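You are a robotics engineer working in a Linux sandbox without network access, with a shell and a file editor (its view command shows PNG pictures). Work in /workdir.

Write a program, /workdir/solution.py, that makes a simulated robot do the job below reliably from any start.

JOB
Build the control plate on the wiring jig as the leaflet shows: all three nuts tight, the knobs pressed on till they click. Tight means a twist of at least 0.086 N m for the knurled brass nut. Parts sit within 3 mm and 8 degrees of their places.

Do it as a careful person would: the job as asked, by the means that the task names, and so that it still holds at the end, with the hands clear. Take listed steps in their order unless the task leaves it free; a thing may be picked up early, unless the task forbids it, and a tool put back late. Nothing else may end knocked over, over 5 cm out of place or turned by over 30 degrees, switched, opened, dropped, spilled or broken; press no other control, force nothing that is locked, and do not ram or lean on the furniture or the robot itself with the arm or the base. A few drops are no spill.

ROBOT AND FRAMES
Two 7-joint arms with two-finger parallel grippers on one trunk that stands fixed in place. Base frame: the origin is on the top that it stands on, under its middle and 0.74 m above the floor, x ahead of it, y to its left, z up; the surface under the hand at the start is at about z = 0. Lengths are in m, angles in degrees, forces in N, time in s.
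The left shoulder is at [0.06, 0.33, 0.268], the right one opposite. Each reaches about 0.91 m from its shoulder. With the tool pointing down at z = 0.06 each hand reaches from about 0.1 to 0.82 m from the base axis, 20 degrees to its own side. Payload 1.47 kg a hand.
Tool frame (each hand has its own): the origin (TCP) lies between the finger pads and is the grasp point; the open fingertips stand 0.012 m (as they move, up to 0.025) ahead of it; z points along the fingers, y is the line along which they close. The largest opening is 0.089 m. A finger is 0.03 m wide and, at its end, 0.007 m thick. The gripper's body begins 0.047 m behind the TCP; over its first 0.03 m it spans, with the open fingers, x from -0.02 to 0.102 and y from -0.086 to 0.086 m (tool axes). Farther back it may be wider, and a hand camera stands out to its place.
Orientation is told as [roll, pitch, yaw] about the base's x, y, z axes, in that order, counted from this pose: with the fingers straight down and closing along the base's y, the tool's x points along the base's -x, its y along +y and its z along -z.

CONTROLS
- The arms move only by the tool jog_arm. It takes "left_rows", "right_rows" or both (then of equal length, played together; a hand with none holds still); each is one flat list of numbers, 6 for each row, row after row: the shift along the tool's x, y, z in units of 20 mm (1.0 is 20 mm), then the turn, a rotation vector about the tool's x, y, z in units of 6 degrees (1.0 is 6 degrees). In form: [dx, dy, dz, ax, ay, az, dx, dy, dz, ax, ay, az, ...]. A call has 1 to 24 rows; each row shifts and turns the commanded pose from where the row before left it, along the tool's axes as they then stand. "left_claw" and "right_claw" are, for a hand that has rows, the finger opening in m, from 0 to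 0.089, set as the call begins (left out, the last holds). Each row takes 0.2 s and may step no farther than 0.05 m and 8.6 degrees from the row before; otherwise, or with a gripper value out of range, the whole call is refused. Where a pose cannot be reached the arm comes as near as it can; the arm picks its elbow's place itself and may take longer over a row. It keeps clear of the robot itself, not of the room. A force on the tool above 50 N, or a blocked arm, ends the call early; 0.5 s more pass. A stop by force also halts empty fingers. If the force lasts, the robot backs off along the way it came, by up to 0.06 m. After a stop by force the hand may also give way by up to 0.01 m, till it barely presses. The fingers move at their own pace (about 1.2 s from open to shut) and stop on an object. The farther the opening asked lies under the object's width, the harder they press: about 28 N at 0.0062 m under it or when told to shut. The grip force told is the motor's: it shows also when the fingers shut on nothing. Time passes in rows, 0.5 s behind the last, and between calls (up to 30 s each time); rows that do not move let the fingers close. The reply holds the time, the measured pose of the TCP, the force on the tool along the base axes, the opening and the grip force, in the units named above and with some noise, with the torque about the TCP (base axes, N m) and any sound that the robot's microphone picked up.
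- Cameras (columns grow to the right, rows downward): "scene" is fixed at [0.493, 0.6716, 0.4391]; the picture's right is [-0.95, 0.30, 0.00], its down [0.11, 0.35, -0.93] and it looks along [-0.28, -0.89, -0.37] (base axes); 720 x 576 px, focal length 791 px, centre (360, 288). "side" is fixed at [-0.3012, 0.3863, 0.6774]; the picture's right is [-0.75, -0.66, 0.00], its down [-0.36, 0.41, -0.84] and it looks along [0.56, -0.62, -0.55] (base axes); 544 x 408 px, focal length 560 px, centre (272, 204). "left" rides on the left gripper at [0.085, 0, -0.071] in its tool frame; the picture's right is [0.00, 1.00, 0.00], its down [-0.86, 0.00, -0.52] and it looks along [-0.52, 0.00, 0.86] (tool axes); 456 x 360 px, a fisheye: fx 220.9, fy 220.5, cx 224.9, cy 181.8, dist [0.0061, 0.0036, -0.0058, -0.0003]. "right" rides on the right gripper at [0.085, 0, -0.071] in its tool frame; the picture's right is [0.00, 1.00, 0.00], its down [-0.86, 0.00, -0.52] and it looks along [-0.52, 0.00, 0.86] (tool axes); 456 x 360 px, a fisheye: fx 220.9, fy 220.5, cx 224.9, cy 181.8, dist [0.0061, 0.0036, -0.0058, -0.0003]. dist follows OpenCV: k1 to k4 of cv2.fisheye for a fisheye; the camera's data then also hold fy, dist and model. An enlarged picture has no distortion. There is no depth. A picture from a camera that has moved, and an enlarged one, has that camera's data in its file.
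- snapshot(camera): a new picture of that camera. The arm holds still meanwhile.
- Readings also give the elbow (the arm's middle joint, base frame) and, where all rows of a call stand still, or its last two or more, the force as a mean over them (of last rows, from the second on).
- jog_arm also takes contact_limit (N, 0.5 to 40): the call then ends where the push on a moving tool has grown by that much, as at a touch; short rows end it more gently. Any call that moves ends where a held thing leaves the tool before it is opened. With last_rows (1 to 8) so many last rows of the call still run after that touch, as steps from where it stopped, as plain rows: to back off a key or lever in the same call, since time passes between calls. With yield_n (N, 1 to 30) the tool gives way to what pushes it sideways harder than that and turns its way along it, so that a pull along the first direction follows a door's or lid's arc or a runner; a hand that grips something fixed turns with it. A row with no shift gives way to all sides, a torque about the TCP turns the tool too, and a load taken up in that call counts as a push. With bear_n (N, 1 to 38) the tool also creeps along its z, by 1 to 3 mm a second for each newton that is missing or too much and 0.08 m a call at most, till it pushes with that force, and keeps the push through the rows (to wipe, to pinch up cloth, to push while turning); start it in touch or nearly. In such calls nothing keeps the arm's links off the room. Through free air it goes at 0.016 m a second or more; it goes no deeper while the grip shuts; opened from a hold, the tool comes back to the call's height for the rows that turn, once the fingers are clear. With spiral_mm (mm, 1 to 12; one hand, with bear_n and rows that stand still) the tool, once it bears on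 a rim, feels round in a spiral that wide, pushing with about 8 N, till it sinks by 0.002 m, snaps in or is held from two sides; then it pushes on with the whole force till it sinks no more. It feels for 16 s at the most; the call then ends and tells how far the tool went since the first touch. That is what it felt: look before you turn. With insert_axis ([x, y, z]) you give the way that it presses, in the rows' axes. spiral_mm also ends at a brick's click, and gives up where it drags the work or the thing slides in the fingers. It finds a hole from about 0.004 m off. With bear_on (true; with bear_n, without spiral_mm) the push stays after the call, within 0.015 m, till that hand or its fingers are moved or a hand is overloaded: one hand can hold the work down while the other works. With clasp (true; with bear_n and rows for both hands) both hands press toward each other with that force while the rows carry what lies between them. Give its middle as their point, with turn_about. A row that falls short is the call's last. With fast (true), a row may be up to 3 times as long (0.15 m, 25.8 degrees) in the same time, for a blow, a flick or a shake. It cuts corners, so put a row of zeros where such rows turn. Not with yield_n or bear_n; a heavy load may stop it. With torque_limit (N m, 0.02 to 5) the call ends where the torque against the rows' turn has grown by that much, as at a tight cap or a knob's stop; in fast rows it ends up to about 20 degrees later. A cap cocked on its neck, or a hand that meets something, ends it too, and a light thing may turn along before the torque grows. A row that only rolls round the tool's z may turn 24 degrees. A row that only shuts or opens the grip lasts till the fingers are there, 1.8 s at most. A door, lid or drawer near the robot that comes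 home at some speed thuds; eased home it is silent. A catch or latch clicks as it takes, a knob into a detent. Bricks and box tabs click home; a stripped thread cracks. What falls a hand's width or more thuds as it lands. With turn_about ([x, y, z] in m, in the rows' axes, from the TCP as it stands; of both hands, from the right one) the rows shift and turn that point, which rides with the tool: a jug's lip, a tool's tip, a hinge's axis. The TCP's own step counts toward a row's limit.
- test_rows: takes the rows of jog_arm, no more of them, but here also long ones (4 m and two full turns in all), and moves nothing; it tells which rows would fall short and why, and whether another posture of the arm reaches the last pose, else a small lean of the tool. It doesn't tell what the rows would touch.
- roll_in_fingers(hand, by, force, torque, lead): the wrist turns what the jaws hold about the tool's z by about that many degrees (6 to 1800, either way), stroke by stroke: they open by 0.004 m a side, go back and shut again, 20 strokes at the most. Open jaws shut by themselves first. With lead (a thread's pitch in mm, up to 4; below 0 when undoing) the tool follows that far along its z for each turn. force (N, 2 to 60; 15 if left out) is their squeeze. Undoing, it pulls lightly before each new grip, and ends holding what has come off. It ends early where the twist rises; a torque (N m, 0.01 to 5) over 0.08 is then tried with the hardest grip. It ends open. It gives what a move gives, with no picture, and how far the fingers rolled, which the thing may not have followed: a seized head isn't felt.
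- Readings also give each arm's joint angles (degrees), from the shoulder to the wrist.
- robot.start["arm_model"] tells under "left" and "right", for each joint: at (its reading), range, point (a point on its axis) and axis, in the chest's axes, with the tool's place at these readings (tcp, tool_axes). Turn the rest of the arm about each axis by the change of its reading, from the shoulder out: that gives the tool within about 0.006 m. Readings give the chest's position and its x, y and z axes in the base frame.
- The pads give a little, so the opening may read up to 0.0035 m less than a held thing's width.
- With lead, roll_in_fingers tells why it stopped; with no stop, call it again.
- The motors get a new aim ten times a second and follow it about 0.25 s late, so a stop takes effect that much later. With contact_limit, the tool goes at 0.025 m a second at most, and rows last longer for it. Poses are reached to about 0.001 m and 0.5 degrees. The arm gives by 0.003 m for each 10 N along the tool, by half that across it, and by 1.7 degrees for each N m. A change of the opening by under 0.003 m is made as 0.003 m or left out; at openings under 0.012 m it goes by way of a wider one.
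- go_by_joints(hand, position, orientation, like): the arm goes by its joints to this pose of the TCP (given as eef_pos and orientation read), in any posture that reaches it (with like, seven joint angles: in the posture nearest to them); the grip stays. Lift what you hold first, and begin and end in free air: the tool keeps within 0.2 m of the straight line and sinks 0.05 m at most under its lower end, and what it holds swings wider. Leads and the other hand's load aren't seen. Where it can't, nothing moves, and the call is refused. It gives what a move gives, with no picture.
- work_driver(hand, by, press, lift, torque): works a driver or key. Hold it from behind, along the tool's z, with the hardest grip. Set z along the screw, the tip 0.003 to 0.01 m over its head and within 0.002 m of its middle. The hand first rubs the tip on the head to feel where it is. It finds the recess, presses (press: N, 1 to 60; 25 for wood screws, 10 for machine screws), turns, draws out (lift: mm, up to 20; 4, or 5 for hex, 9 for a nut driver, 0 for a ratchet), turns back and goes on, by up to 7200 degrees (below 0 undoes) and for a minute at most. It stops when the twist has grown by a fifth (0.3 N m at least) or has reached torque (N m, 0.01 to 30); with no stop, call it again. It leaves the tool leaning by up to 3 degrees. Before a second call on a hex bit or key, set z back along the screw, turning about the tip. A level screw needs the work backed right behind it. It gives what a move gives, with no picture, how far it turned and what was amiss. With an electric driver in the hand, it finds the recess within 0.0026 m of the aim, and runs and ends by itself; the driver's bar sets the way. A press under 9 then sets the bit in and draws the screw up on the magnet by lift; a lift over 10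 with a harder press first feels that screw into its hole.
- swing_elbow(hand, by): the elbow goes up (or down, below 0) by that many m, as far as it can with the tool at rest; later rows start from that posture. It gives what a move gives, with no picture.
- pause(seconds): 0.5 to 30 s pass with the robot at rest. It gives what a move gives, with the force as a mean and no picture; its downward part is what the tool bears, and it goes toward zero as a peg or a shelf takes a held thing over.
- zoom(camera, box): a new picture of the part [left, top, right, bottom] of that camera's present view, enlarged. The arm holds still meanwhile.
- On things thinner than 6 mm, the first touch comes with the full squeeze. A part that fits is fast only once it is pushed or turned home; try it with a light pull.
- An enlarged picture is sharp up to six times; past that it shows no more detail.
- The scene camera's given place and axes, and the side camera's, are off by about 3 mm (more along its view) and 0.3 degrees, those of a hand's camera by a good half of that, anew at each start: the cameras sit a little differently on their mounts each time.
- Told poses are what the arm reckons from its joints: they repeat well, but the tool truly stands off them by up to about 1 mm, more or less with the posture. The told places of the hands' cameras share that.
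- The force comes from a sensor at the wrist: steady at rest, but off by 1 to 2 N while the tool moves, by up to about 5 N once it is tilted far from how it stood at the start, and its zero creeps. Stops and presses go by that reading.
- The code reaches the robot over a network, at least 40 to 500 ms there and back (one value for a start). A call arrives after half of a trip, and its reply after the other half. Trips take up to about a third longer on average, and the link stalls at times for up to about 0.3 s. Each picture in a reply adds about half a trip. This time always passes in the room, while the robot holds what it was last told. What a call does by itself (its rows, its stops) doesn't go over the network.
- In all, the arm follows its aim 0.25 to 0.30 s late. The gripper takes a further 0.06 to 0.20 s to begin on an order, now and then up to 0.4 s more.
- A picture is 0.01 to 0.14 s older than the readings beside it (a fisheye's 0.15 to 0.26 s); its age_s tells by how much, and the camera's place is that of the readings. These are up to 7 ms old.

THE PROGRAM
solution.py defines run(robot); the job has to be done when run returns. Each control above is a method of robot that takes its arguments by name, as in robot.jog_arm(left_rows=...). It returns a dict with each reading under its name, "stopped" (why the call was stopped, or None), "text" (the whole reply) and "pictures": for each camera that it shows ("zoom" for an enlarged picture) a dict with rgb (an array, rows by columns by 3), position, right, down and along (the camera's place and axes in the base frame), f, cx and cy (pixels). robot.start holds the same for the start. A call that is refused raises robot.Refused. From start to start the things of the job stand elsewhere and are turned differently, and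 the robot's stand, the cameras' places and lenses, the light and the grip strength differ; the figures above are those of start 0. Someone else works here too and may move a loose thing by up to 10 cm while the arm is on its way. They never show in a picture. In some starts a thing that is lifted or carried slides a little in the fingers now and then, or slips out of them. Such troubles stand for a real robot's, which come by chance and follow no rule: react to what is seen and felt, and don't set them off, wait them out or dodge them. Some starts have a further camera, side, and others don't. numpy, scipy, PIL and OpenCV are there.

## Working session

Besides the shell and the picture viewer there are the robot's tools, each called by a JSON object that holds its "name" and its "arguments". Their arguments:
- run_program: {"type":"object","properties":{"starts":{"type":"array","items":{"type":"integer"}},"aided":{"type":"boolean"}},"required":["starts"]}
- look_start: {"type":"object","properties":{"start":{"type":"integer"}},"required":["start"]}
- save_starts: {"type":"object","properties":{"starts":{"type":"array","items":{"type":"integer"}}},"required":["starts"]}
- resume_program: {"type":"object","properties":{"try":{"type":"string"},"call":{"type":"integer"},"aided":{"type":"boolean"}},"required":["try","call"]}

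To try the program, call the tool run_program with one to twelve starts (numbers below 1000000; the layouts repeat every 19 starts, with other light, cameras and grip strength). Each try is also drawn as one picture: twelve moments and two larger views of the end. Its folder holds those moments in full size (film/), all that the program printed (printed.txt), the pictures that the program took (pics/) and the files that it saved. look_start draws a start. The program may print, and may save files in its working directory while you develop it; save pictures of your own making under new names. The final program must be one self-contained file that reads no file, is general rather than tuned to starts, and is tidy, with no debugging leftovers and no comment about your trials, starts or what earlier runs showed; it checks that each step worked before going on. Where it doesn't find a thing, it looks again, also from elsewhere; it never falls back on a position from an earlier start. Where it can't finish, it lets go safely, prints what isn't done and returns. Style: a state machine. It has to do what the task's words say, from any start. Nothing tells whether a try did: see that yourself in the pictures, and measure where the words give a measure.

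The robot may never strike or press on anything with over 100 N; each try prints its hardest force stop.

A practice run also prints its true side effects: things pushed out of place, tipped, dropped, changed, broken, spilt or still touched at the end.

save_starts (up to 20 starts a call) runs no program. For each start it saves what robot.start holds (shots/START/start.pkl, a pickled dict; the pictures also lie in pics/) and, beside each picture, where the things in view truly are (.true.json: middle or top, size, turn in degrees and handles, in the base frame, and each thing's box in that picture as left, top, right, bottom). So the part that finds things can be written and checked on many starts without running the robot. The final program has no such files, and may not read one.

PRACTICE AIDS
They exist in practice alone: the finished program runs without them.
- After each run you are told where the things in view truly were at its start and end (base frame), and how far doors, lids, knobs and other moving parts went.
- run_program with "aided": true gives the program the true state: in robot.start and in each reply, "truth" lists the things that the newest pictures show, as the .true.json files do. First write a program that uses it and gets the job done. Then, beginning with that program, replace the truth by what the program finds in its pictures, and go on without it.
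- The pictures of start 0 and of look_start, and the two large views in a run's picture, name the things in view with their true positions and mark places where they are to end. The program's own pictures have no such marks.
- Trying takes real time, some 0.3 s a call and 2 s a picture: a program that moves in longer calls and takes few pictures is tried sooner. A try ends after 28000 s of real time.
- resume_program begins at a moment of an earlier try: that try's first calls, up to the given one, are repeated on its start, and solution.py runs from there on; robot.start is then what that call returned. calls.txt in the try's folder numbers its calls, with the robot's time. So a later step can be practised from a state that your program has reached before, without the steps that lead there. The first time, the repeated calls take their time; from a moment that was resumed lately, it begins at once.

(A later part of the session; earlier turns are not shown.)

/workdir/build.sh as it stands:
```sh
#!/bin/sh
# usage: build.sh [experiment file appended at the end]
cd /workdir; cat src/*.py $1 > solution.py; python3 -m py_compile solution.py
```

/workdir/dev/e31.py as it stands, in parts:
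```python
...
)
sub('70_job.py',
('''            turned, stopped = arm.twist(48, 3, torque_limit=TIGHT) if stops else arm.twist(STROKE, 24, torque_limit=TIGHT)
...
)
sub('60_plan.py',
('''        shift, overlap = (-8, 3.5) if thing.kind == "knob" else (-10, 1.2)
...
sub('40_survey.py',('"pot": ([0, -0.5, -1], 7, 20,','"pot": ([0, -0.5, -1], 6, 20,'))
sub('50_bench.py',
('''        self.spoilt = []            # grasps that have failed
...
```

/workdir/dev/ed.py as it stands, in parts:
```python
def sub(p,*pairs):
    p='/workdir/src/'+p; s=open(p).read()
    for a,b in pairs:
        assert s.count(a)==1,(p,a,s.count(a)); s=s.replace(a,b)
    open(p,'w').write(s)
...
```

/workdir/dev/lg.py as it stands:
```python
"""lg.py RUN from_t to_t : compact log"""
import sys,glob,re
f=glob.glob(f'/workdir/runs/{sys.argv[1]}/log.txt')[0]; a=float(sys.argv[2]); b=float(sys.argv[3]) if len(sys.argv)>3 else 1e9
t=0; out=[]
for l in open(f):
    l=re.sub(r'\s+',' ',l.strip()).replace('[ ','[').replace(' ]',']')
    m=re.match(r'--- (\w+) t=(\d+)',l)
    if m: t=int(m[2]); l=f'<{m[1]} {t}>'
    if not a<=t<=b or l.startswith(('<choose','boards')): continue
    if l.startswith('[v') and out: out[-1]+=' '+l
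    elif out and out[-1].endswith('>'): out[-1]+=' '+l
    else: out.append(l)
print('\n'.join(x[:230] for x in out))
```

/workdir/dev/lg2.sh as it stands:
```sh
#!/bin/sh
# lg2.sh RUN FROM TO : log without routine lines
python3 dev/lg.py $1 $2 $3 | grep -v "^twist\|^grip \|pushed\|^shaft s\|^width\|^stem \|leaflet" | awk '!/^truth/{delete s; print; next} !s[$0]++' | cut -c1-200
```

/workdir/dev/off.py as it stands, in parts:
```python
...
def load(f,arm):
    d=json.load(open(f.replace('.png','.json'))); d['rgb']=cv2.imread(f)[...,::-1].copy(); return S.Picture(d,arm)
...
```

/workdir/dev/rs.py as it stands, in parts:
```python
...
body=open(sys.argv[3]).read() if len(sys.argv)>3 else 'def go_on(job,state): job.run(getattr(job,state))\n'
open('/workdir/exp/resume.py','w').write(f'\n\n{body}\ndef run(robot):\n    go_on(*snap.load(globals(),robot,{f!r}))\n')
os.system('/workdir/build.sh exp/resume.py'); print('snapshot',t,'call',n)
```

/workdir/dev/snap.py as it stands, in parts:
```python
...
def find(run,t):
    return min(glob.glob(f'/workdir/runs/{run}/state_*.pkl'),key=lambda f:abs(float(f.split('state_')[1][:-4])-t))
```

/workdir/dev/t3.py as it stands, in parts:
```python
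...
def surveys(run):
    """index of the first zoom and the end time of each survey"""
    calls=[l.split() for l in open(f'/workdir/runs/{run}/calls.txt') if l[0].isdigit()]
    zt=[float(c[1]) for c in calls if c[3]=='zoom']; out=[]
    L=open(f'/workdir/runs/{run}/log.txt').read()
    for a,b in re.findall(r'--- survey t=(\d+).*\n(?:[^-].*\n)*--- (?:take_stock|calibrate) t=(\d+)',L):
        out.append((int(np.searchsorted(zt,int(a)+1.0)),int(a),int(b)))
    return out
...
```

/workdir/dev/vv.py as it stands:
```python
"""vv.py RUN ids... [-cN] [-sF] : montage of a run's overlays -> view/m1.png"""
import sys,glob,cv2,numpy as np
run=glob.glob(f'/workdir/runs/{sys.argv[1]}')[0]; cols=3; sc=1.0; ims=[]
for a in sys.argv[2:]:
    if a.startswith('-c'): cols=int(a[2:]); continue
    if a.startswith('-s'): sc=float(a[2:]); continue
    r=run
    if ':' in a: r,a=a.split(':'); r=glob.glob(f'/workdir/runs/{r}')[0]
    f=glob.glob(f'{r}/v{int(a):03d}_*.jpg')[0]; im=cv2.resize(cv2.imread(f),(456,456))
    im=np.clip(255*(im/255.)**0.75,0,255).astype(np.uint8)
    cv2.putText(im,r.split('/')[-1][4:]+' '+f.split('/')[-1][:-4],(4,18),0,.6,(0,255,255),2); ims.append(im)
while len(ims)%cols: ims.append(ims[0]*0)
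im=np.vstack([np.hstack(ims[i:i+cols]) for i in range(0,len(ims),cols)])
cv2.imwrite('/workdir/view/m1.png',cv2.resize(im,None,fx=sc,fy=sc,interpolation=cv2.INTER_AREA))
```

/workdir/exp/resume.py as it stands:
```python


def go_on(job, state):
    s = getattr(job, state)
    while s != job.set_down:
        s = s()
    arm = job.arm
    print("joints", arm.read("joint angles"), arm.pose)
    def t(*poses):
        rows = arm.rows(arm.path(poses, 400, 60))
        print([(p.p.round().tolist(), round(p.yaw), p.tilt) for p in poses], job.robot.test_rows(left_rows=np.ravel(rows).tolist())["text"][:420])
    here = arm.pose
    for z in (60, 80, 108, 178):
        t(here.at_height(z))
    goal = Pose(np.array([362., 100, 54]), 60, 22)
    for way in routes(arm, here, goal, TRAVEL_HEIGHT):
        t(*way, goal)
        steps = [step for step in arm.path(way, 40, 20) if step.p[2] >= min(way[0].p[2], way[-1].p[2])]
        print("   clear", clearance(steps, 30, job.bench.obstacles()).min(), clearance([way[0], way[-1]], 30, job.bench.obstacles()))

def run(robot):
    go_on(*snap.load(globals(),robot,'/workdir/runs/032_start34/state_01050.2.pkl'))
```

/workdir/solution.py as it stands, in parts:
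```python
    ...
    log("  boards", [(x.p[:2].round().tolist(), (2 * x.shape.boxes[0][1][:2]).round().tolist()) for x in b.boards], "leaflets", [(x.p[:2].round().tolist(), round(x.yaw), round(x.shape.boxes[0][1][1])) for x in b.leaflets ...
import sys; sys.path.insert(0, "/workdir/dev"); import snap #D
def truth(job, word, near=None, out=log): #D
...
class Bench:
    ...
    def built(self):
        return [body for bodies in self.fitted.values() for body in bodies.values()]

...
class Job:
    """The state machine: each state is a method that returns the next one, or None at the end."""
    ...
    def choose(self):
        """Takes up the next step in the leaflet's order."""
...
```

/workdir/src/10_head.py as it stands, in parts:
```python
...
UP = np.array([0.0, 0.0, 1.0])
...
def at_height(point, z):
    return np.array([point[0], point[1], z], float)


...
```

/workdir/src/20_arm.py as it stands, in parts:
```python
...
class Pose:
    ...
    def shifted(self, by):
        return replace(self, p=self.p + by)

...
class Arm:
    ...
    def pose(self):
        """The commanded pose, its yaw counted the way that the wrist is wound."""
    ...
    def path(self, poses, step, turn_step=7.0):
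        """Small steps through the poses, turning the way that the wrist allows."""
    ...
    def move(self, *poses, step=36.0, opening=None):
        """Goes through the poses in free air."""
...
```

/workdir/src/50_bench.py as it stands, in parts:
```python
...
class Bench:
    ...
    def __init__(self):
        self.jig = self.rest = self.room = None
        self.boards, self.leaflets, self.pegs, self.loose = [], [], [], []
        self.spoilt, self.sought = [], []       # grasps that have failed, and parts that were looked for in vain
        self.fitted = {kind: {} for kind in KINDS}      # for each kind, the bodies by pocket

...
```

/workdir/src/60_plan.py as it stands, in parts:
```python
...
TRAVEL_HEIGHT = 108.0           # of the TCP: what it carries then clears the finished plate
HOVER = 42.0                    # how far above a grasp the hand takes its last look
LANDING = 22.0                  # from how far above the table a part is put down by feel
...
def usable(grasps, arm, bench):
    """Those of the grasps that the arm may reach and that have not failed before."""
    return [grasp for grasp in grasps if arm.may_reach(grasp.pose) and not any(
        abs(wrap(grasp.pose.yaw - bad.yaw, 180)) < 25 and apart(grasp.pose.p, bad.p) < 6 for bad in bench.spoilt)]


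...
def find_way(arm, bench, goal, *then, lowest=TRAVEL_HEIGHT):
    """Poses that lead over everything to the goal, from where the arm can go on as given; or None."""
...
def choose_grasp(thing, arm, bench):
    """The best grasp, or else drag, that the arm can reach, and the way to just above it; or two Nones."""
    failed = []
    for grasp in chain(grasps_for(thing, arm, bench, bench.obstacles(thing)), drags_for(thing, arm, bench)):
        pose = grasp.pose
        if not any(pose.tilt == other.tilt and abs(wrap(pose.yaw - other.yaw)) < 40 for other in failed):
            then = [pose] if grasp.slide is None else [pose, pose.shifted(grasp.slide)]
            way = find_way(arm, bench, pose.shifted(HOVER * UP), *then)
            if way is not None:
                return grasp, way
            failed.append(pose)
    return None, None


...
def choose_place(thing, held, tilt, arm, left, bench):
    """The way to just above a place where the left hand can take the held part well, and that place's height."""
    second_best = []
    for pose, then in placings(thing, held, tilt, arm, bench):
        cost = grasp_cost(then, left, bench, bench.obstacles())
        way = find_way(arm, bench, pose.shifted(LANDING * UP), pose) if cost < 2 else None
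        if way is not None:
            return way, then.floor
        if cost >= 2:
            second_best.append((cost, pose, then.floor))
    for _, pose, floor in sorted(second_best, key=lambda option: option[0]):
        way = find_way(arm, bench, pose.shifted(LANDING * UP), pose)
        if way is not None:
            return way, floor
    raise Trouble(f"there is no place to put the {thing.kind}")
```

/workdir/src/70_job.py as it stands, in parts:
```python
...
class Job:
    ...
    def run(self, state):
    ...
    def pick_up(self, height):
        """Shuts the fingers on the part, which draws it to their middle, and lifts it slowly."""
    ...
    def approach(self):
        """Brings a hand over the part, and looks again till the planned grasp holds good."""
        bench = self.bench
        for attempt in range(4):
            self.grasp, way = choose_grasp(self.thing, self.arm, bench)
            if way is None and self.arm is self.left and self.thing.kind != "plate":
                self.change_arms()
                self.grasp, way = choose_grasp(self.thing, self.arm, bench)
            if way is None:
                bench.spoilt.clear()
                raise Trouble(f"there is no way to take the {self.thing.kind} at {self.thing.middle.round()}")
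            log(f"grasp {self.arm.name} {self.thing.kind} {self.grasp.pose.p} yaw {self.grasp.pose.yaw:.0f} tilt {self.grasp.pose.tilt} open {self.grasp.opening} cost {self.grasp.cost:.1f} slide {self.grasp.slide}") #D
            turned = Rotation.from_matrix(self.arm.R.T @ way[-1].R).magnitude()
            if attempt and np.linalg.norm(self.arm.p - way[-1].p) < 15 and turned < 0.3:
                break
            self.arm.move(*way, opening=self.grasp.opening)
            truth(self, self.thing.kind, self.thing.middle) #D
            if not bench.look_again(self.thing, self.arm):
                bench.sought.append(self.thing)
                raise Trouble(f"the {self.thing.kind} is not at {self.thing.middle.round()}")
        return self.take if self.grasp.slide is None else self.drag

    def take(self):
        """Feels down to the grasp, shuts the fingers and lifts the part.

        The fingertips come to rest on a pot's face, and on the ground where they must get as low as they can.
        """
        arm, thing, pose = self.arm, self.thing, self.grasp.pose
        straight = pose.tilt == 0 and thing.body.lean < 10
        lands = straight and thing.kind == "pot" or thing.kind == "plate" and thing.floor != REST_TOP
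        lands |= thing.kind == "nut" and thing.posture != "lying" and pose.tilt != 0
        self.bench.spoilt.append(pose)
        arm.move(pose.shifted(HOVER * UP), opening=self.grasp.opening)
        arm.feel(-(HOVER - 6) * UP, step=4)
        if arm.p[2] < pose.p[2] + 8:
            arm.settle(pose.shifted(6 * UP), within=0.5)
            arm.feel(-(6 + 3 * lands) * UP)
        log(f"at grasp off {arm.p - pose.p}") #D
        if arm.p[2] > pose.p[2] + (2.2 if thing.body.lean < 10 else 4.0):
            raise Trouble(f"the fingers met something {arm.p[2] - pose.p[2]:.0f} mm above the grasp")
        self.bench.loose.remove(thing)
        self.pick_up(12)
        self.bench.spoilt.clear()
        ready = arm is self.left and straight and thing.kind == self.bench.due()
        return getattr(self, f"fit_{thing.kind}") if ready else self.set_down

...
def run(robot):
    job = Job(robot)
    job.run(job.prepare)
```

```bash
cd /workdir && python3 - <<'E'
import sys; sys.path.insert(0,'dev')
from ed import *
sub('60_plan.py',
('''            then = [pose] if grasp.slide is None else [pose, pose.shifted(grasp.slide)]
            way = find_way(arm, bench, pose.shifted(HOVER * UP), *then)
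''','''            end = pose if grasp.slide is None else pose.shifted(grasp.slide)
            way = find_way(arm, bench, pose.shifted(HOVER * UP), pose, end, end.at_height(TRAVEL_HEIGHT))
'''),
('''        way = find_way(arm, bench, pose.shifted(LANDING * UP), pose) if cost < 2 else None
''','''        way = way_to(pose) if cost < 2 else None
'''),
('''    for _, pose, floor in sorted(second_best, key=lambda option: option[0]):
        way = find_way(arm, bench, pose.shifted(LANDING * UP), pose)
''','''    for _, pose, floor in sorted(second_best, key=lambda option: option[0]):
        way = way_to(pose)
'''),
('''    second_best = []
''','''    def way_to(pose):
        return find_way(arm, bench, pose.shifted(LANDING * UP), pose, pose.at_height(TRAVEL_HEIGHT))

    second_best = []
'''),
)
sub('70_job.py',
('''        self.pick_up(12)
        self.bench.spoilt.clear()
''','''        self.pick_up(12)
'''),
('''            self.arm.move(*way, opening=self.grasp.opening)
''','''            bench.spoilt.append(self.grasp.pose)        # unless the hand gets there
            self.arm.move(*way, opening=self.grasp.opening)
            bench.spoilt.pop()
'''),
)
sub('50_bench.py',('''# grasps that have failed, and''','''# grasps that have been tried, and'''))
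sub('60_plan.py',('''and that have not failed before''','''and that have not been tried before'''))
E
cat > exp/x4.py <<'E'
def go_on(job, state):
    global PATIENCE
    PATIENCE = job.troubles + 4
    job.run(getattr(job, state))
E
python3 dev/rs.py 032_start34 1050 exp/x4.py
```

```text
snapshot 1050.2 call ['598', '1050.2', 's', 'pause']
```

{"name": "resume_program", "arguments": {"try": "032_start34", "call": 598}}

```text
start 34: the program ran to its end; ended at 1315 s after 202 calls; force stops 0; side effects: none; picture: runs/034_start34/film.png
truly, at the start (base frame, m): control pot middle [0.316, 0.084, 0.017], turned -82.0 degrees; control pot middle [0.092, 0.018, 0.017], turned 70.0 degrees; control pot middle [0.33, 0.176, 0.017], turned 27.0 degrees; control plate middle [0.381, -0.039, 0.015], turned -82.0 degrees; knurled brass nut middle [0.218, -0.306, 0.024], turned 94.0 degrees; black dome knob middle [0.378, -0.039, 0.026], turned 160.0 degrees; knurled brass nut middle [0.267, -0.303, 0.024], turned 94.0 degrees; black dome knob middle [0.124, -0.217, 0.009], turned 147.0 degrees; knurled brass nut middle [0.317, -0.3, 0.024], turned 94.0 degrees; black dome knob middle [0.407, -0.269, 0.009], turned -127.0 degrees; control plate leaflet middle [0.541, -0.037, 0.133], turned -89.0 degrees; plate rest middle [0.381, -0.039, 0.007], turned -82.0 degrees; knob board middle [0.269, -0.331, 0.013], turned -86.0 degrees; pole piece middle [0.344, 0.246, 0.021], turned -90.0 degrees; pole piece middle [0.312, 0.246, 0.021], turned -90.0 degrees; pole piece middle [0.28, 0.246, 0.021], turned -90.0 degrees
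truly, at the end (base frame, m): control pot middle [0.25, -0.12, 0.03], turned -92.0 degrees; control pot middle [0.251, -0.165, 0.03], turned -91.0 degrees; control pot middle [0.251, -0.075, 0.03], turned -91.0 degrees; control plate middle [0.255, -0.121, 0.028], turned -90.0 degrees; knurled brass nut middle [0.256, -0.166, 0.032], turned -34.0 degrees; black dome knob middle [0.256, -0.076, 0.046], turned -110.0 degrees; knurled brass nut middle [0.255, -0.121, 0.032], turned 108.0 degrees; black dome knob middle [0.256, -0.166, 0.046], turned 163.0 degrees; knurled brass nut middle [0.256, -0.076, 0.032], turned -20.0 degrees; black dome knob middle [0.255, -0.121, 0.046], turned -126.0 degrees; plate rest middle [0.381, -0.039, 0.007], turned -82.0 degrees; control plate leaflet middle [0.541, -0.037, 0.133], turned -89.0 degrees; pole piece middle [0.28, 0.246, 0.021], turned -90.0 degrees; pole piece middle [0.312, 0.246, 0.021], turned -90.0 degrees; pole piece middle [0.248, 0.246, 0.021], turned -90.0 degrees; pole piece middle [0.344, 0.246, 0.021], turned -90.0 degrees
The control plate is built.
```

```bash
cd /workdir && R=$(ls runs | tail -1); sh dev/lg2.sh $R 0 9000 | head -50; awk '{print $4}' runs/$R/calls.txt | sort | uniq -c
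```

```text
<approach 1050> grasp left knob [121. -212.4 32.3] yaw 496 tilt 34 open 31.52040086444736 cost 17.0 slide None
look knob lean 0 to 0 [123.5 -216.9 9.] moved [-1.2 -0.3 -0.7] yaw 0 floor 0 s0.78 [v001]
posture [54.6 -14.3 0.3 106.9 0.2 87.4 -90.3] [290. 2. 380.3]
grasp right knob [124. -216.2 32.4] yaw 240 tilt -22 open 28.54001890769026 cost 12.2 slide None
look knob lean 0 to 0 [123.8 -216.4 9.] moved [0.2 0.5 0.] yaw 0 floor 0 s0.88 [v002]
grasp right knob [124.2 -215.7 32.4] yaw 240 tilt -22 open 28.54001890769026 cost 12.2 slide None
<take 1168> at grasp off [-0.6 0. 0.2]
<set_down 1187> set down at [360.1 99.6 0.1] lean 0 touch True
posture [39.6 -14.4 2.1 107. 0.5 87.4 89.4] [357.2 -62.4 379.3]
<approach 1228> grasp left knob [360.1 99.5 30.] yaw 135 tilt 0 open 28.54266362048643 cost 0.0 slide None
look knob lean 0 to 0 [361. 99.2 9.] moved [0.9 -0.3 0.] yaw 0 floor 0 s0.83 [v003]
grasp left knob [361. 99.2 30.] yaw 135 tilt 0 open 28.54001890769027 cost 0.0 slide None
<take 1234> at grasp off [-0.1 0.3 0.1]
<fit_knob 1252> held [-0.1 -0.6 30.1] moved [-0.6 -0.6 0.] lean 0.4 yaw -44.8 s0.86 [v004]
lowered to 37.7 touch True off [0.3 -0.5]
seated? knob 1 off [1.1 -0.2 0.1] lean 0.0 yaw 0.0 s0.87 [v006]
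<press 1272> knob top 56.2 []
seated? knob 1 off [0.7 -0.8 0.] lean 0.0 yaw 0.0 s0.89 [v007]
<straighten 1305> seated? plate 0 off [0.5 -0.9 0.] lean 0.1 yaw -0.1 s0.85 [v008]
<retire 1311>
      2 go_by_joints
    516 jog_arm
     62 pause
      3 swing_elbow
    156 test_rows
     61 zoom
```

```bash
cd /workdir && for r in 2 3 4 6 7 13 14 16 18; do echo "== $r"; awk '/^--- /{t=$3} /^DROP|^TROUBLE/{ if ($0 !~ /test drop/) print t, substr($0,1,95)}' runs/030_start$r/log.txt | head -9; ls runs/030_start$r/ | grep state | sed 's/state_0*//;s/\..*//' | head -24 | tr '\n' ' '; echo; done
```

```text
== 2
t=88 DROP ('pot', 0) at [317.4 -15.9  94. ] row 12/19
t=220 TROUBLE in approach: there is no way to take the pot at [365. -21.  13.]
t=293 TROUBLE in approach: there is no way to take the pot at [365. -23.  13.]
t=368 TROUBLE in approach: there is no way to take the pot at [363. -26.  13.]
t=443 TROUBLE in approach: there is no way to take the pot at [365. -23.  13.]
t=517 TROUBLE in approach: there is no way to take the pot at [365. -22.  13.]
t=591 TROUBLE in approach: there is no way to take the pot at [365. -23.  13.]
t=663 TROUBLE in approach: there is no way to take the pot at [363. -25.  13.]
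t=740 TROUBLE in approach: there is no way to take the pot at [365. -23.  13.]
67 94 140 178 220 238 292 313 368 388 442 463 516 537 590 610 663 685 739 761 816 838 892 913 
== 3
t=94 DROP ('pot', 0) at [291.9 160.9  94. ] row 2/23
t=177 TROUBLE in fit_pot: the pot does not go into its pocket
t=436 DROP ('pot', 1) at [ 235.6 -100.7   94. ] row 3/8
t=572 DROP ('plate', 0) at [357.6 -48.1  84. ] row 2/6
t=772 TROUBLE in fit_plate: the plate does not go down over the pots
t=860 TROUBLE in fit_plate: the plate does not go down over the pots
t=947 DROP ('nut', 0) at [305.2 -70.9  86. ] row 6/8
t=1040 TROUBLE in fit_nut: the pot's stem is not in sight
t=1068 TROUBLE in fit_nut: the pot's stem is not in sight
72 98 152 207 219 263 292 345 391 439 490 558 577 633 671 701 729 757 802 811 841 886 894 930 
== 4
t=97 DROP ('pot', 0) at [199.9 -30.2  94. ] row 7/28
t=216 DROP ('pot', -1) at [284.7 -21.4  94. ] row 14/18
t=346 DROP ('pot', 1) at [280.7  95.   94. ] row 3/11
t=471 DROP ('plate', 0) at [305.5 -70.5  84. ] row 4/6
t=604 TROUBLE in approach: there is no way to take the plate at [335. -64.  15.]
t=660 TROUBLE in approach: there is no way to take the plate at [368. -77.  15.]
t=724 TROUBLE in approach: there is no way to take the plate at [367. -74.  15.]
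t=789 TROUBLE in approach: there is no way to take the plate at [368. -76.  15.]
t=857 TROUBLE in approach: there is no way to take the plate at [367. -74.  15.]
71 102 155 200 222 273 328 349 399 454 475 532 604 659 723 789 856 906 971 1037 1102 1154 1216 1280 
== 6
t=119 TROUBLE in set_down: the left arm was stopped: stopped in row 23 (left hand): the held thing le
t=254 TROUBLE in fit_pot: the left hand has no way to [306. -69.  94.]
t=287 TROUBLE in fit_pot: the left hand has no way to [306. -69.  94.]
t=321 TROUBLE in fit_pot: the left hand has no way to [306. -69.  94.]
t=352 TROUBLE in fit_pot: the left hand has no way to [306. -69.  94.]
t=383 TROUBLE in fit_pot: the left hand has no way to [306. -69.  94.]
t=414 TROUBLE in fit_pot: the left hand has no way to [306. -69.  94.]
t=447 TROUBLE in fit_pot: the left hand has no way to [306. -69.  94.]
t=480 TROUBLE in fit_pot: the left hand has no way to [306. -69.  94.]
81 125 188 233 254 265 286 298 320 331 351 363 382 393 413 424 447 458 479 491 513 524 546 557 
== 7
t=104 DROP ('pot', 0) at [ 178.4 -170.    94. ] row 2/8
t=236 DROP ('pot', -1) at [200.3 -21.8  94. ] row 10/23
t=396 TROUBLE in approach: the pot is not at [ 180. -192.    7.]
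t=455 TROUBLE in approach: the left arm was stopped: it fell short
t=491 TROUBLE in recover: the left hand has no way to [ 255. -171.  108.]
t=492 TROUBLE in recover: the left hand has no way to [ 255. -171.  108.]
t=494 TROUBLE in recover: the left hand has no way to [ 255. -171.  108.]
t=496 TROUBLE in recover: the left hand has no way to [ 255. -171.  108.]
t=498 TROUBLE in recover: the left hand has no way to [ 255. -171.  108.]
73 108 160 212 241 296 334 396 401 454 490 491 493 495 497 499 501 503 505 507 509 511 513 515 
== 13
t=124 DROP ('pot', 0) at [185.9 -21.9  94. ] row 14/23
t=243 TROUBLE in approach: the pot is not at [265. -21.  12.]
t=429 DROP ('pot', -1) at [140.1  57.4  94. ] row 3/37
t=559 TROUBLE in approach: there is no way to take the pot at [89. 86. 12.]
t=650 TROUBLE in approach: there is no way to take the pot at [91. 82. 12.]
t=745 TROUBLE in approach: there is no way to take the pot at [91. 82. 12.]
t=840 TROUBLE in approach: there is no way to take the pot at [90. 85. 12.]
t=934 TROUBLE in approach: there is no way to take the pot at [89. 86. 12.]
t=1028 TROUBLE in approach: there is no way to take the pot at [88. 86. 12.]
90 131 198 242 249 319 361 406 434 508 558 579 650 674 745 769 839 863 933 958 1027 1053 1123 1149 
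== 14
t=95 DROP ('pot', 0) at [ 242.6 -132.4   94. ] row 8/38
t=152 TROUBLE in approach: the pot is not at [ 221. -159.    7.]
t=274 DROP ('pot', -1) at [265.6  93.4  94. ] row 15/36
t=467 DROP ('pot', 1) at [ 271.7 -105.7   94. ] row 15/22
t=520 TROUBLE in approach: there is no way to take the pot at [244.  -4.  12.]
t=611 TROUBLE in approach: there is no way to take the pot at [243.  -5.  12.]
t=687 TROUBLE in approach: there is no way to take the pot at [244.  -4.  12.]
t=762 TROUBLE in approach: there is no way to take the pot at [242.  -4.  12.]
t=837 TROUBLE in approach: there is no way to take the pot at [244.  -4.  12.]
67 100 152 164 214 253 280 329 414 441 473 520 557 611 632 686 707 762 783 836 857 909 929 982 
== 16
t=93 TROUBLE in fit_pot: the pot does not go into its pocket
t=211 TROUBLE in approach: the pot is not at [252. 136.   7.]
t=353 DROP ('nut', 0) at [304.1 -70.   86. ] row 6/8
t=566 DROP ('nut', -1) at [ 374.7 -261.1   86. ] row 1/22
t=1088 DROP ('nut', 1) at [ 402.8 -256.2   86. ] row 1/8
t=1326 DROP ('knob', 0) at [ 287.7 -129.3   96. ] row 3/7
t=1481 DROP ('knob', -1) at [ 329. -192.   96.] row 1/8
t=1531 TROUBLE in approach: the looks at the knob do not agree
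t=1709 TROUBLE in approach: there is no way to take the knob at [295. -98.  31.]
67 127 138 172 211 215 264 302 335 357 405 456 550 571 621 687 883 912 940 973 1065 1091 1135 1188 
== 18
t=90 DROP ('pot', 0) at [313.8  -5.7  94. ] row 3/7
t=194 TROUBLE in fit_pot: the left arm was stopped: stopped in row 18 (left hand): the held thing lef
t=328 TROUBLE in fit_pot: the left arm was stopped: stopped in row 7 (left hand): the held thing left
t=458 TROUBLE in approach: there is no way to take the pot at [ 94. -90.  12.]
t=533 TROUBLE in approach: there is no way to take the pot at [ 93. -90.  12.]
t=610 TROUBLE in approach: there is no way to take the pot at [ 94. -90.  12.]
t=687 TROUBLE in approach: there is no way to take the pot at [ 94. -90.  12.]
t=761 TROUBLE in approach: there is no way to take the pot at [ 93. -90.  12.]
t=836 TROUBLE in approach: there is no way to take the pot at [ 94. -90.  12.]
68 94 141 172 198 247 288 311 330 382 417 457 476 533 555 609 631 686 707 761 782 836 857 911 
```

```bash
cd /workdir && cat > dev/rm.py <<'E'
"""rm.py RUN:TIME[:N[:P]] ... : one solution.py that goes on from several snapshots, till N more parts are fitted (P more troubles)"""
import sys,os; sys.path.insert(0,'/workdir/dev'); import snap
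table={}
for a in sys.argv[1:]:
    run,t,*n=a.split(':'); f=snap.find(run,float(t)); t=float(f.split('state_')[1][:-4])
    calls=[l.split() for l in open(f'/workdir/runs/{run}/calls.txt') if l[0].isdigit()]
    c=min((c for c in calls if c[3] not in('zoom','test_rows')),key=lambda c:abs(float(c[1])-t))
    table[t]=(f,int(n[0]) if n else 1,int(n[1]) if len(n)>1 else 3); print(run,t,'call',c[0])
open('/workdir/exp/resume.py','w').write(f'''

TABLE_={table!r}
def run(robot):
    global PATIENCE
    f,n,p=TABLE_[min(TABLE_,key=lambda t:abs(t-robot.start["clock"]))]
    job,state=snap.load(globals(),robot,f)
    job.troubles=0; job.surveys%=2; PATIENCE=p+1
    goal=len(job.bench.built())+n; choose=Job.choose
    def limited(self):
        return self.retire if len(self.bench.built())>=goal else choose(self)
    limited.__name__="choose"; Job.choose=limited
    job.run(job.survey if state=="choose" and "030_" in f else getattr(job,state))
''')
os.system('/workdir/build.sh exp/resume.py')
E
python3 dev/rm.py 030_start2:94 030_start4:475 030_start4:723 030_start13:434 030_start14:473 030_start18:382 030_start7:454 030_start16:1490; ls runs/030_start16 | grep state_01[456]
```

```text
030_start2 94.2 call 75
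030_start4 475.5 call 394
030_start4 723.6 call 617
030_start13 434.2 call 285
030_start14 473.8 call 404
030_start18 382.5 call 340
030_start7 454.8 call 371
030_start16 1485.1 call 1074
state_01409.3.pkl
state_01448.2.pkl
state_01467.0.pkl
state_01485.1.pkl
state_01530.6.pkl
state_01568.6.pkl
state_01614.7.pkl
state_01657.1.pkl
state_01688.1.pkl
```

{"name": "resume_program", "arguments": {"try": "030_start2", "call": 75}}

```text
start 2: the program ran to its end; ended at 191 s after 88 calls; force stops 0; side effects: none; picture: runs/035_start2/film.png
truly, at the start (base frame, m): control pot middle [0.189, 0.064, 0.017], turned 96.0 degrees; control pot middle [0.28, 0.113, 0.017], turned -38.0 degrees; control pot middle [0.351, 0.098, 0.017], turned 17.0 degrees; control plate middle [0.401, -0.08, 0.015], turned -97.0 degrees; knurled brass nut middle [0.21, -0.218, 0.024], turned 62.0 degrees; black dome knob middle [0.415, -0.391, 0.009], turned 142.0 degrees; knurled brass nut middle [0.254, -0.242, 0.024], turned 62.0 degrees; black dome knob middle [0.168, -0.081, 0.009], turned -66.0 degrees; knurled brass nut middle [0.297, -0.266, 0.024], turned 62.0 degrees; black dome knob middle [0.422, 0.011, 0.009], turned 149.0 degrees; control plate leaflet middle [0.583, -0.059, 0.133], turned -91.0 degrees; plate rest middle [0.401, -0.08, 0.007], turned -97.0 degrees; pole piece middle [0.394, 0.296, 0.021], turned -90.0 degrees; pole piece middle [0.362, 0.296, 0.021], turned -90.0 degrees; knob board middle [0.24, -0.267, 0.013], turned -118.0 degrees; pole piece middle [0.33, 0.296, 0.021], turned -90.0 degrees
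truly, at the end (base frame, m): control pot middle [0.189, 0.064, 0.017], turned 96.0 degrees; control pot middle [0.299, -0.07, 0.03], turned -90.0 degrees; control pot middle [0.367, -0.019, 0.009], turned 138.0 degrees; control plate middle [0.401, -0.081, 0.015], turned -98.0 degrees; knurled brass nut middle [0.21, -0.218, 0.024], turned 62.0 degrees; black dome knob middle [0.415, -0.391, 0.009], turned 142.0 degrees; knurled brass nut middle [0.254, -0.242, 0.024], turned 62.0 degrees; black dome knob middle [0.168, -0.081, 0.009], turned -66.0 degrees; knurled brass nut middle [0.297, -0.266, 0.024], turned 62.0 degrees; black dome knob middle [0.422, 0.011, 0.009], turned 149.0 degrees; plate rest middle [0.401, -0.08, 0.007], turned -97.0 degrees; control plate leaflet middle [0.583, -0.059, 0.133], turned -91.0 degrees; knob board middle [0.24, -0.267, 0.013], turned -118.0 degrees; pole piece middle [0.298, 0.296, 0.021], turned -90.0 degrees; pole piece middle [0.266, 0.296, 0.021], turned -90.0 degrees; pole piece middle [0.33, 0.296, 0.021], turned -90.0 degrees
Not done: 2 pots not in the jig; 1 plate not on the pots; 3 nuts not tight; 3 knobs not clicked
```

{"name": "resume_program", "arguments": {"try": "030_start4", "call": 394}}

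```text
start 4: the program ran to its end; ended at 791 s after 272 calls; force stops 0; side effects: none; picture: runs/036_start4/film.png
truly, at the start (base frame, m): control pot middle [0.268, 0.165, 0.017], turned -82.0 degrees; control pot middle [0.172, -0.018, 0.017], turned 83.0 degrees; control pot middle [0.248, -0.062, 0.017], turned 180.0 degrees; control plate middle [0.416, -0.038, 0.015], turned -104.0 degrees; knurled brass nut middle [0.281, -0.227, 0.024], turned 60.0 degrees; black dome knob middle [0.348, -0.315, 0.023], turned -63.0 degrees; knurled brass nut middle [0.324, -0.253, 0.024], turned 60.0 degrees; black dome knob middle [0.392, 0.097, 0.009], turned -61.0 degrees; knurled brass nut middle [0.368, -0.278, 0.024], turned 60.0 degrees; black dome knob middle [0.465, -0.33, 0.009], turned -113.0 degrees; control plate leaflet middle [0.584, -0.088, 0.133], turned -89.0 degrees; plate rest middle [0.416, -0.038, 0.007], turned -104.0 degrees; pole piece middle [0.394, 0.296, 0.021], turned -90.0 degrees; knob board middle [0.31, -0.277, 0.013], turned -120.0 degrees; pole piece middle [0.362, 0.296, 0.021], turned -90.0 degrees; pole piece middle [0.33, 0.296, 0.021], turned -90.0 degrees
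truly, at the end (base frame, m): control pot middle [0.298, -0.115, 0.03], turned -92.0 degrees; control pot middle [0.3, -0.025, 0.03], turned -91.0 degrees; control pot middle [0.3, -0.07, 0.03], turned -91.0 degrees; control plate middle [0.338, -0.054, 0.023], turned -94.0 degrees; knurled brass nut middle [0.281, -0.227, 0.024], turned 60.0 degrees; black dome knob middle [0.348, -0.315, 0.023], turned -63.0 degrees; knurled brass nut middle [0.324, -0.253, 0.024], turned 60.0 degrees; black dome knob middle [0.392, 0.097, 0.009], turned -61.0 degrees; knurled brass nut middle [0.368, -0.278, 0.024], turned 60.0 degrees; black dome knob middle [0.465, -0.33, 0.009], turned -113.0 degrees; plate rest middle [0.416, -0.038, 0.007], turned -104.0 degrees; knob board middle [0.31, -0.277, 0.013], turned -120.0 degrees; control plate leaflet middle [0.584, -0.088, 0.133], turned -89.0 degrees; pole piece middle [0.298, 0.296, 0.021], turned -90.0 degrees; pole piece middle [0.33, 0.296, 0.021], turned -90.0 degrees; pole piece middle [0.266, 0.296, 0.021], turned -90.0 degrees
Trouble in approach: there is no way to take the plate at [335. -58.   9.]
Trouble in approach: there is no way to take the plate at [334. -60.  13.]
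Trouble in take: the fingers met something 24 mm above the grasp
Not done: 1 plate not on the pots; 3 nuts not tight; 3 knobs not clicked
```

```bash
cd /workdir; for R in $(ls runs | tail -2); do echo "=== $R"; sh dev/lg2.sh $R 0 9000 | grep -v "^boards\|^nut up\|^knob \|^posture" | head -60; done
```

```text
=== 035_start2
<recover 94> seated? pot 0 off [-1.7 -0.6 0.] lean 0.6 yaw -1.6 s0.33 [v001]
seated? pot -1 off [-1.7 -0.4 0.] lean 0.7 yaw -1.7 s0.37 [v002]
seated? pot 1 off [-1.5 -0.4 0.] lean 0.5 yaw 1.9 s0.27 [v003]
<survey 106> posture [54.3 -14.2 0.5 106.8 0.3 87.5 -90.1] [289.1 2.4 379.9]
<take_stock 145> rest [524.1 -166.7 14.1] -6 s0.62
plate [(array([400.1, -80.5, 14.1]), -7, 0.92)]
plate upright 0 [400.1 -80.5 15.2] yaw -7 floor 14 s0.92
pot upright 0 [282.1 116.5 7.] yaw -128 floor 0 s0.75
pot upright 0 [183.6 63.6 7.] yaw 7 floor 0 s0.73
pot lying 116 [364.8 -22. 12.6] yaw -179 floor 0 s0.62
<approach 145> grasp left pot [282.1 116.5 38.9] yaw 45 tilt 0 open 19.0 cost 0.1 slide None
look pot lean 0 to 0 [282.5 116.5 7.] moved [0.4 0.1 0.] yaw -129 floor 0 s0.83 [v004]
grasp left pot [282.5 116.5 38.9] yaw 45 tilt 0 open 19.0 cost 0.1 slide None
<take 158> at grasp off [-0.3 -0.2 -0.2]
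<fit_pot 173> held [-1.3 -0.6 38.7] moved [-0.9 -0.6 -0.] lean 1.8 yaw -178.7 s0.72 [v005]
lowered to 13.3 touch True off [0.2 0.]
seated? pot 0 off [-0.4 -0.1 -0.] lean 0.8 yaw 0.3 s0.76 [v006]
<retire 188>
=== 036_start4
<recover 476> seated? pot 0 off [-0. 0.5 -0.1] lean 0.2 yaw -0.5 s0.79 [v001]
seated? pot -1 off [-0.2 0.6 -0.1] lean 0.2 yaw -0.9 s0.85 [v002]
seated? pot 1 off [-3.1 0.8 0.] lean 2.9 yaw -0.1 s0.37 [v003]
seated? plate 0 off [-4.2 0.2 -0.] lean 0.1 yaw 2.8 s0.23 [v004]
<survey 490> posture [53.2 -14.5 1.5 107.1 0.3 87.2 -90.5] [289.3 2.7 380.]
<take_stock 533> rest [416.2 -38.4 14.1] -15 s0.91
plate [(array([334.6, -63.5, 14.1]), -5, 0.87)]
plate upright 0 [334.6 -63.5 23.1] yaw -5 floor 22 s0.87
<approach 533> grasp left plate [330.8 -103.3 48.1] yaw 85 tilt 0 open 44.0 cost 4.9 slide None
look plate lean 7 to -89 [334.5 -57.6 9.2] moved [-0.1 5.8 -14.] yaw -5 floor 0 s0.86 [v005]
TROUBLE in approach: there is no way to take the plate at [335. -58. 9.]
<recover 544> seated? pot 0 off [0.1 0.2 -0.1] lean 0.1 yaw -0.5 s0.80 [v006]
seated? pot -1 off [-0.3 0.3 -0.1] lean 0.2 yaw -0.8 s0.86 [v007]
seated? pot 1 off [-2.9 1.3 0.] lean 3.3 yaw 0.0 s0.51 [v008]
<survey 559> posture [53.5 -14.5 1.2 107.2 0.4 87.1 -90.3] [289.5 2.3 379.3]
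<take_stock 602> rest [415.9 -38.3 14.1] -14 s0.90
plate [(array([334.5, -61.5, 14.1]), -6, 0.86)]
plate upright 0 [334.5 -61.5 23.1] yaw -6 floor 22 s0.86
<approach 602> grasp left plate [330.2 -105.3 48.1] yaw 84 tilt 0 open 44.0 cost 5.1 slide None
look plate lean 15 to -174 [334.2 -60.2 12.8] moved [-0.3 1.4 -10.4] yaw -6 floor 0 s0.81 [v009]
TROUBLE in approach: there is no way to take the plate at [334. -60. 13.]
<recover 613> seated? pot 0 off [-0.1 0.3 -0.1] lean 0.2 yaw -0.5 s0.81 [v010]
seated? pot -1 off [-0.2 0.3 -0.1] lean 0.2 yaw -0.9 s0.85 [v011]
seated? pot 1 off [-3.2 0.9 0.] lean 3.2 yaw 0.0 s0.40 [v012]
<survey 629> posture [53.9 -14.5 0.9 107.2 0.2 87.2 -90.3] [289.2 2.7 379.6]
<take_stock 672> rest [416.2 -38.3 14.1] -15 s0.90
plate [(array([334.7, -63.3, 14.1]), -5, 0.88)]
plate upright 0 [334.7 -63.3 23.1] yaw -5 floor 22 s0.88
<approach 672> grasp left plate [330.9 -103.2 48.1] yaw 85 tilt 0 open 44.0 cost 4.9 slide None
look plate lean 4 to 12 [332.6 -63. 23.3] moved [-2.1 0.3 0.1] yaw -6 floor 22 s0.64 [v013]
grasp left plate [328.8 -102.9 48.1] yaw 85 tilt 0 open 43.93151681160468 cost 4.7 slide None
<take 683> at grasp off [0.1 -0.1 23.8]
TROUBLE in take: the fingers met something 24 mm above the grasp
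<recover 688> seated? pot 0 off [0.1 0.3 -0.1] lean 0.2 yaw -0.5 s0.79 [v014]
seated? pot -1 off [-0.3 0.5 -0.1] lean 0.2 yaw -1.0 s0.88 [v015]
seated? pot 1 off [-3.2 1.3 0.] lean 4.0 yaw 0.3 s0.58 [v016]
<survey 699> posture [54.2 -14.5 0.6 107.3 0.2 87.1 -90.2] [289.8 2.7 379.5]
<take_stock 742> rest [416.1 -38.3 14.1] -14 s0.90
plate [(array([334.2, -61.7, 14.1]), -6, 0.87)]
plate upright 0 [334.2 -61.7 23.1] yaw -6 floor 22 s0.87
<approach 742> grasp left plate [334.2 -61.7 49.7] yaw 30 tilt 0.0 open 10.0 cost 6.2 slide [10. -0. 0.]
look plate lean 44 to -5 [328.8 -62.5 12.8] moved [-5.5 -0.7 -10.3] yaw -5 floor 0 s0.88 [v017]
grasp left plate [336.9 -58.7 50.8] yaw 25 tilt 0.0 open 10.0 cost 4.6 slide [30.6 73.9 0.]
<drag 753> pinned off [-0.1 0.7 3.7]
pressing [0. 1. 3.8]
dragged [30.8 74.8 1.9] [-0.4 -0.1 -0.1]
<recover 768> seated? pot 0 off [0.4 -0.6 -0.1] lean 0.8 yaw -1.1 s0.69 [v018]
seated? pot -1 off [0.1 0.1 -0.] lean 0.4 yaw -1.5 s0.78 [v019]
seated? pot 1 off [-1.4 0.1 -0.] lean 0.1 yaw -2.5 s0.81 [v020]
seated? plate 0 off [-2.4 4.1 0.] lean 0.1 yaw -4.2 s0.36 [v021]
<survey 788> <give_up 788>
```

```bash
cd /workdir && python3 dev/vv.py 036_start4 3 4 5 9 13 17 -c3 -s0.9
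```

```text
(no output)
```

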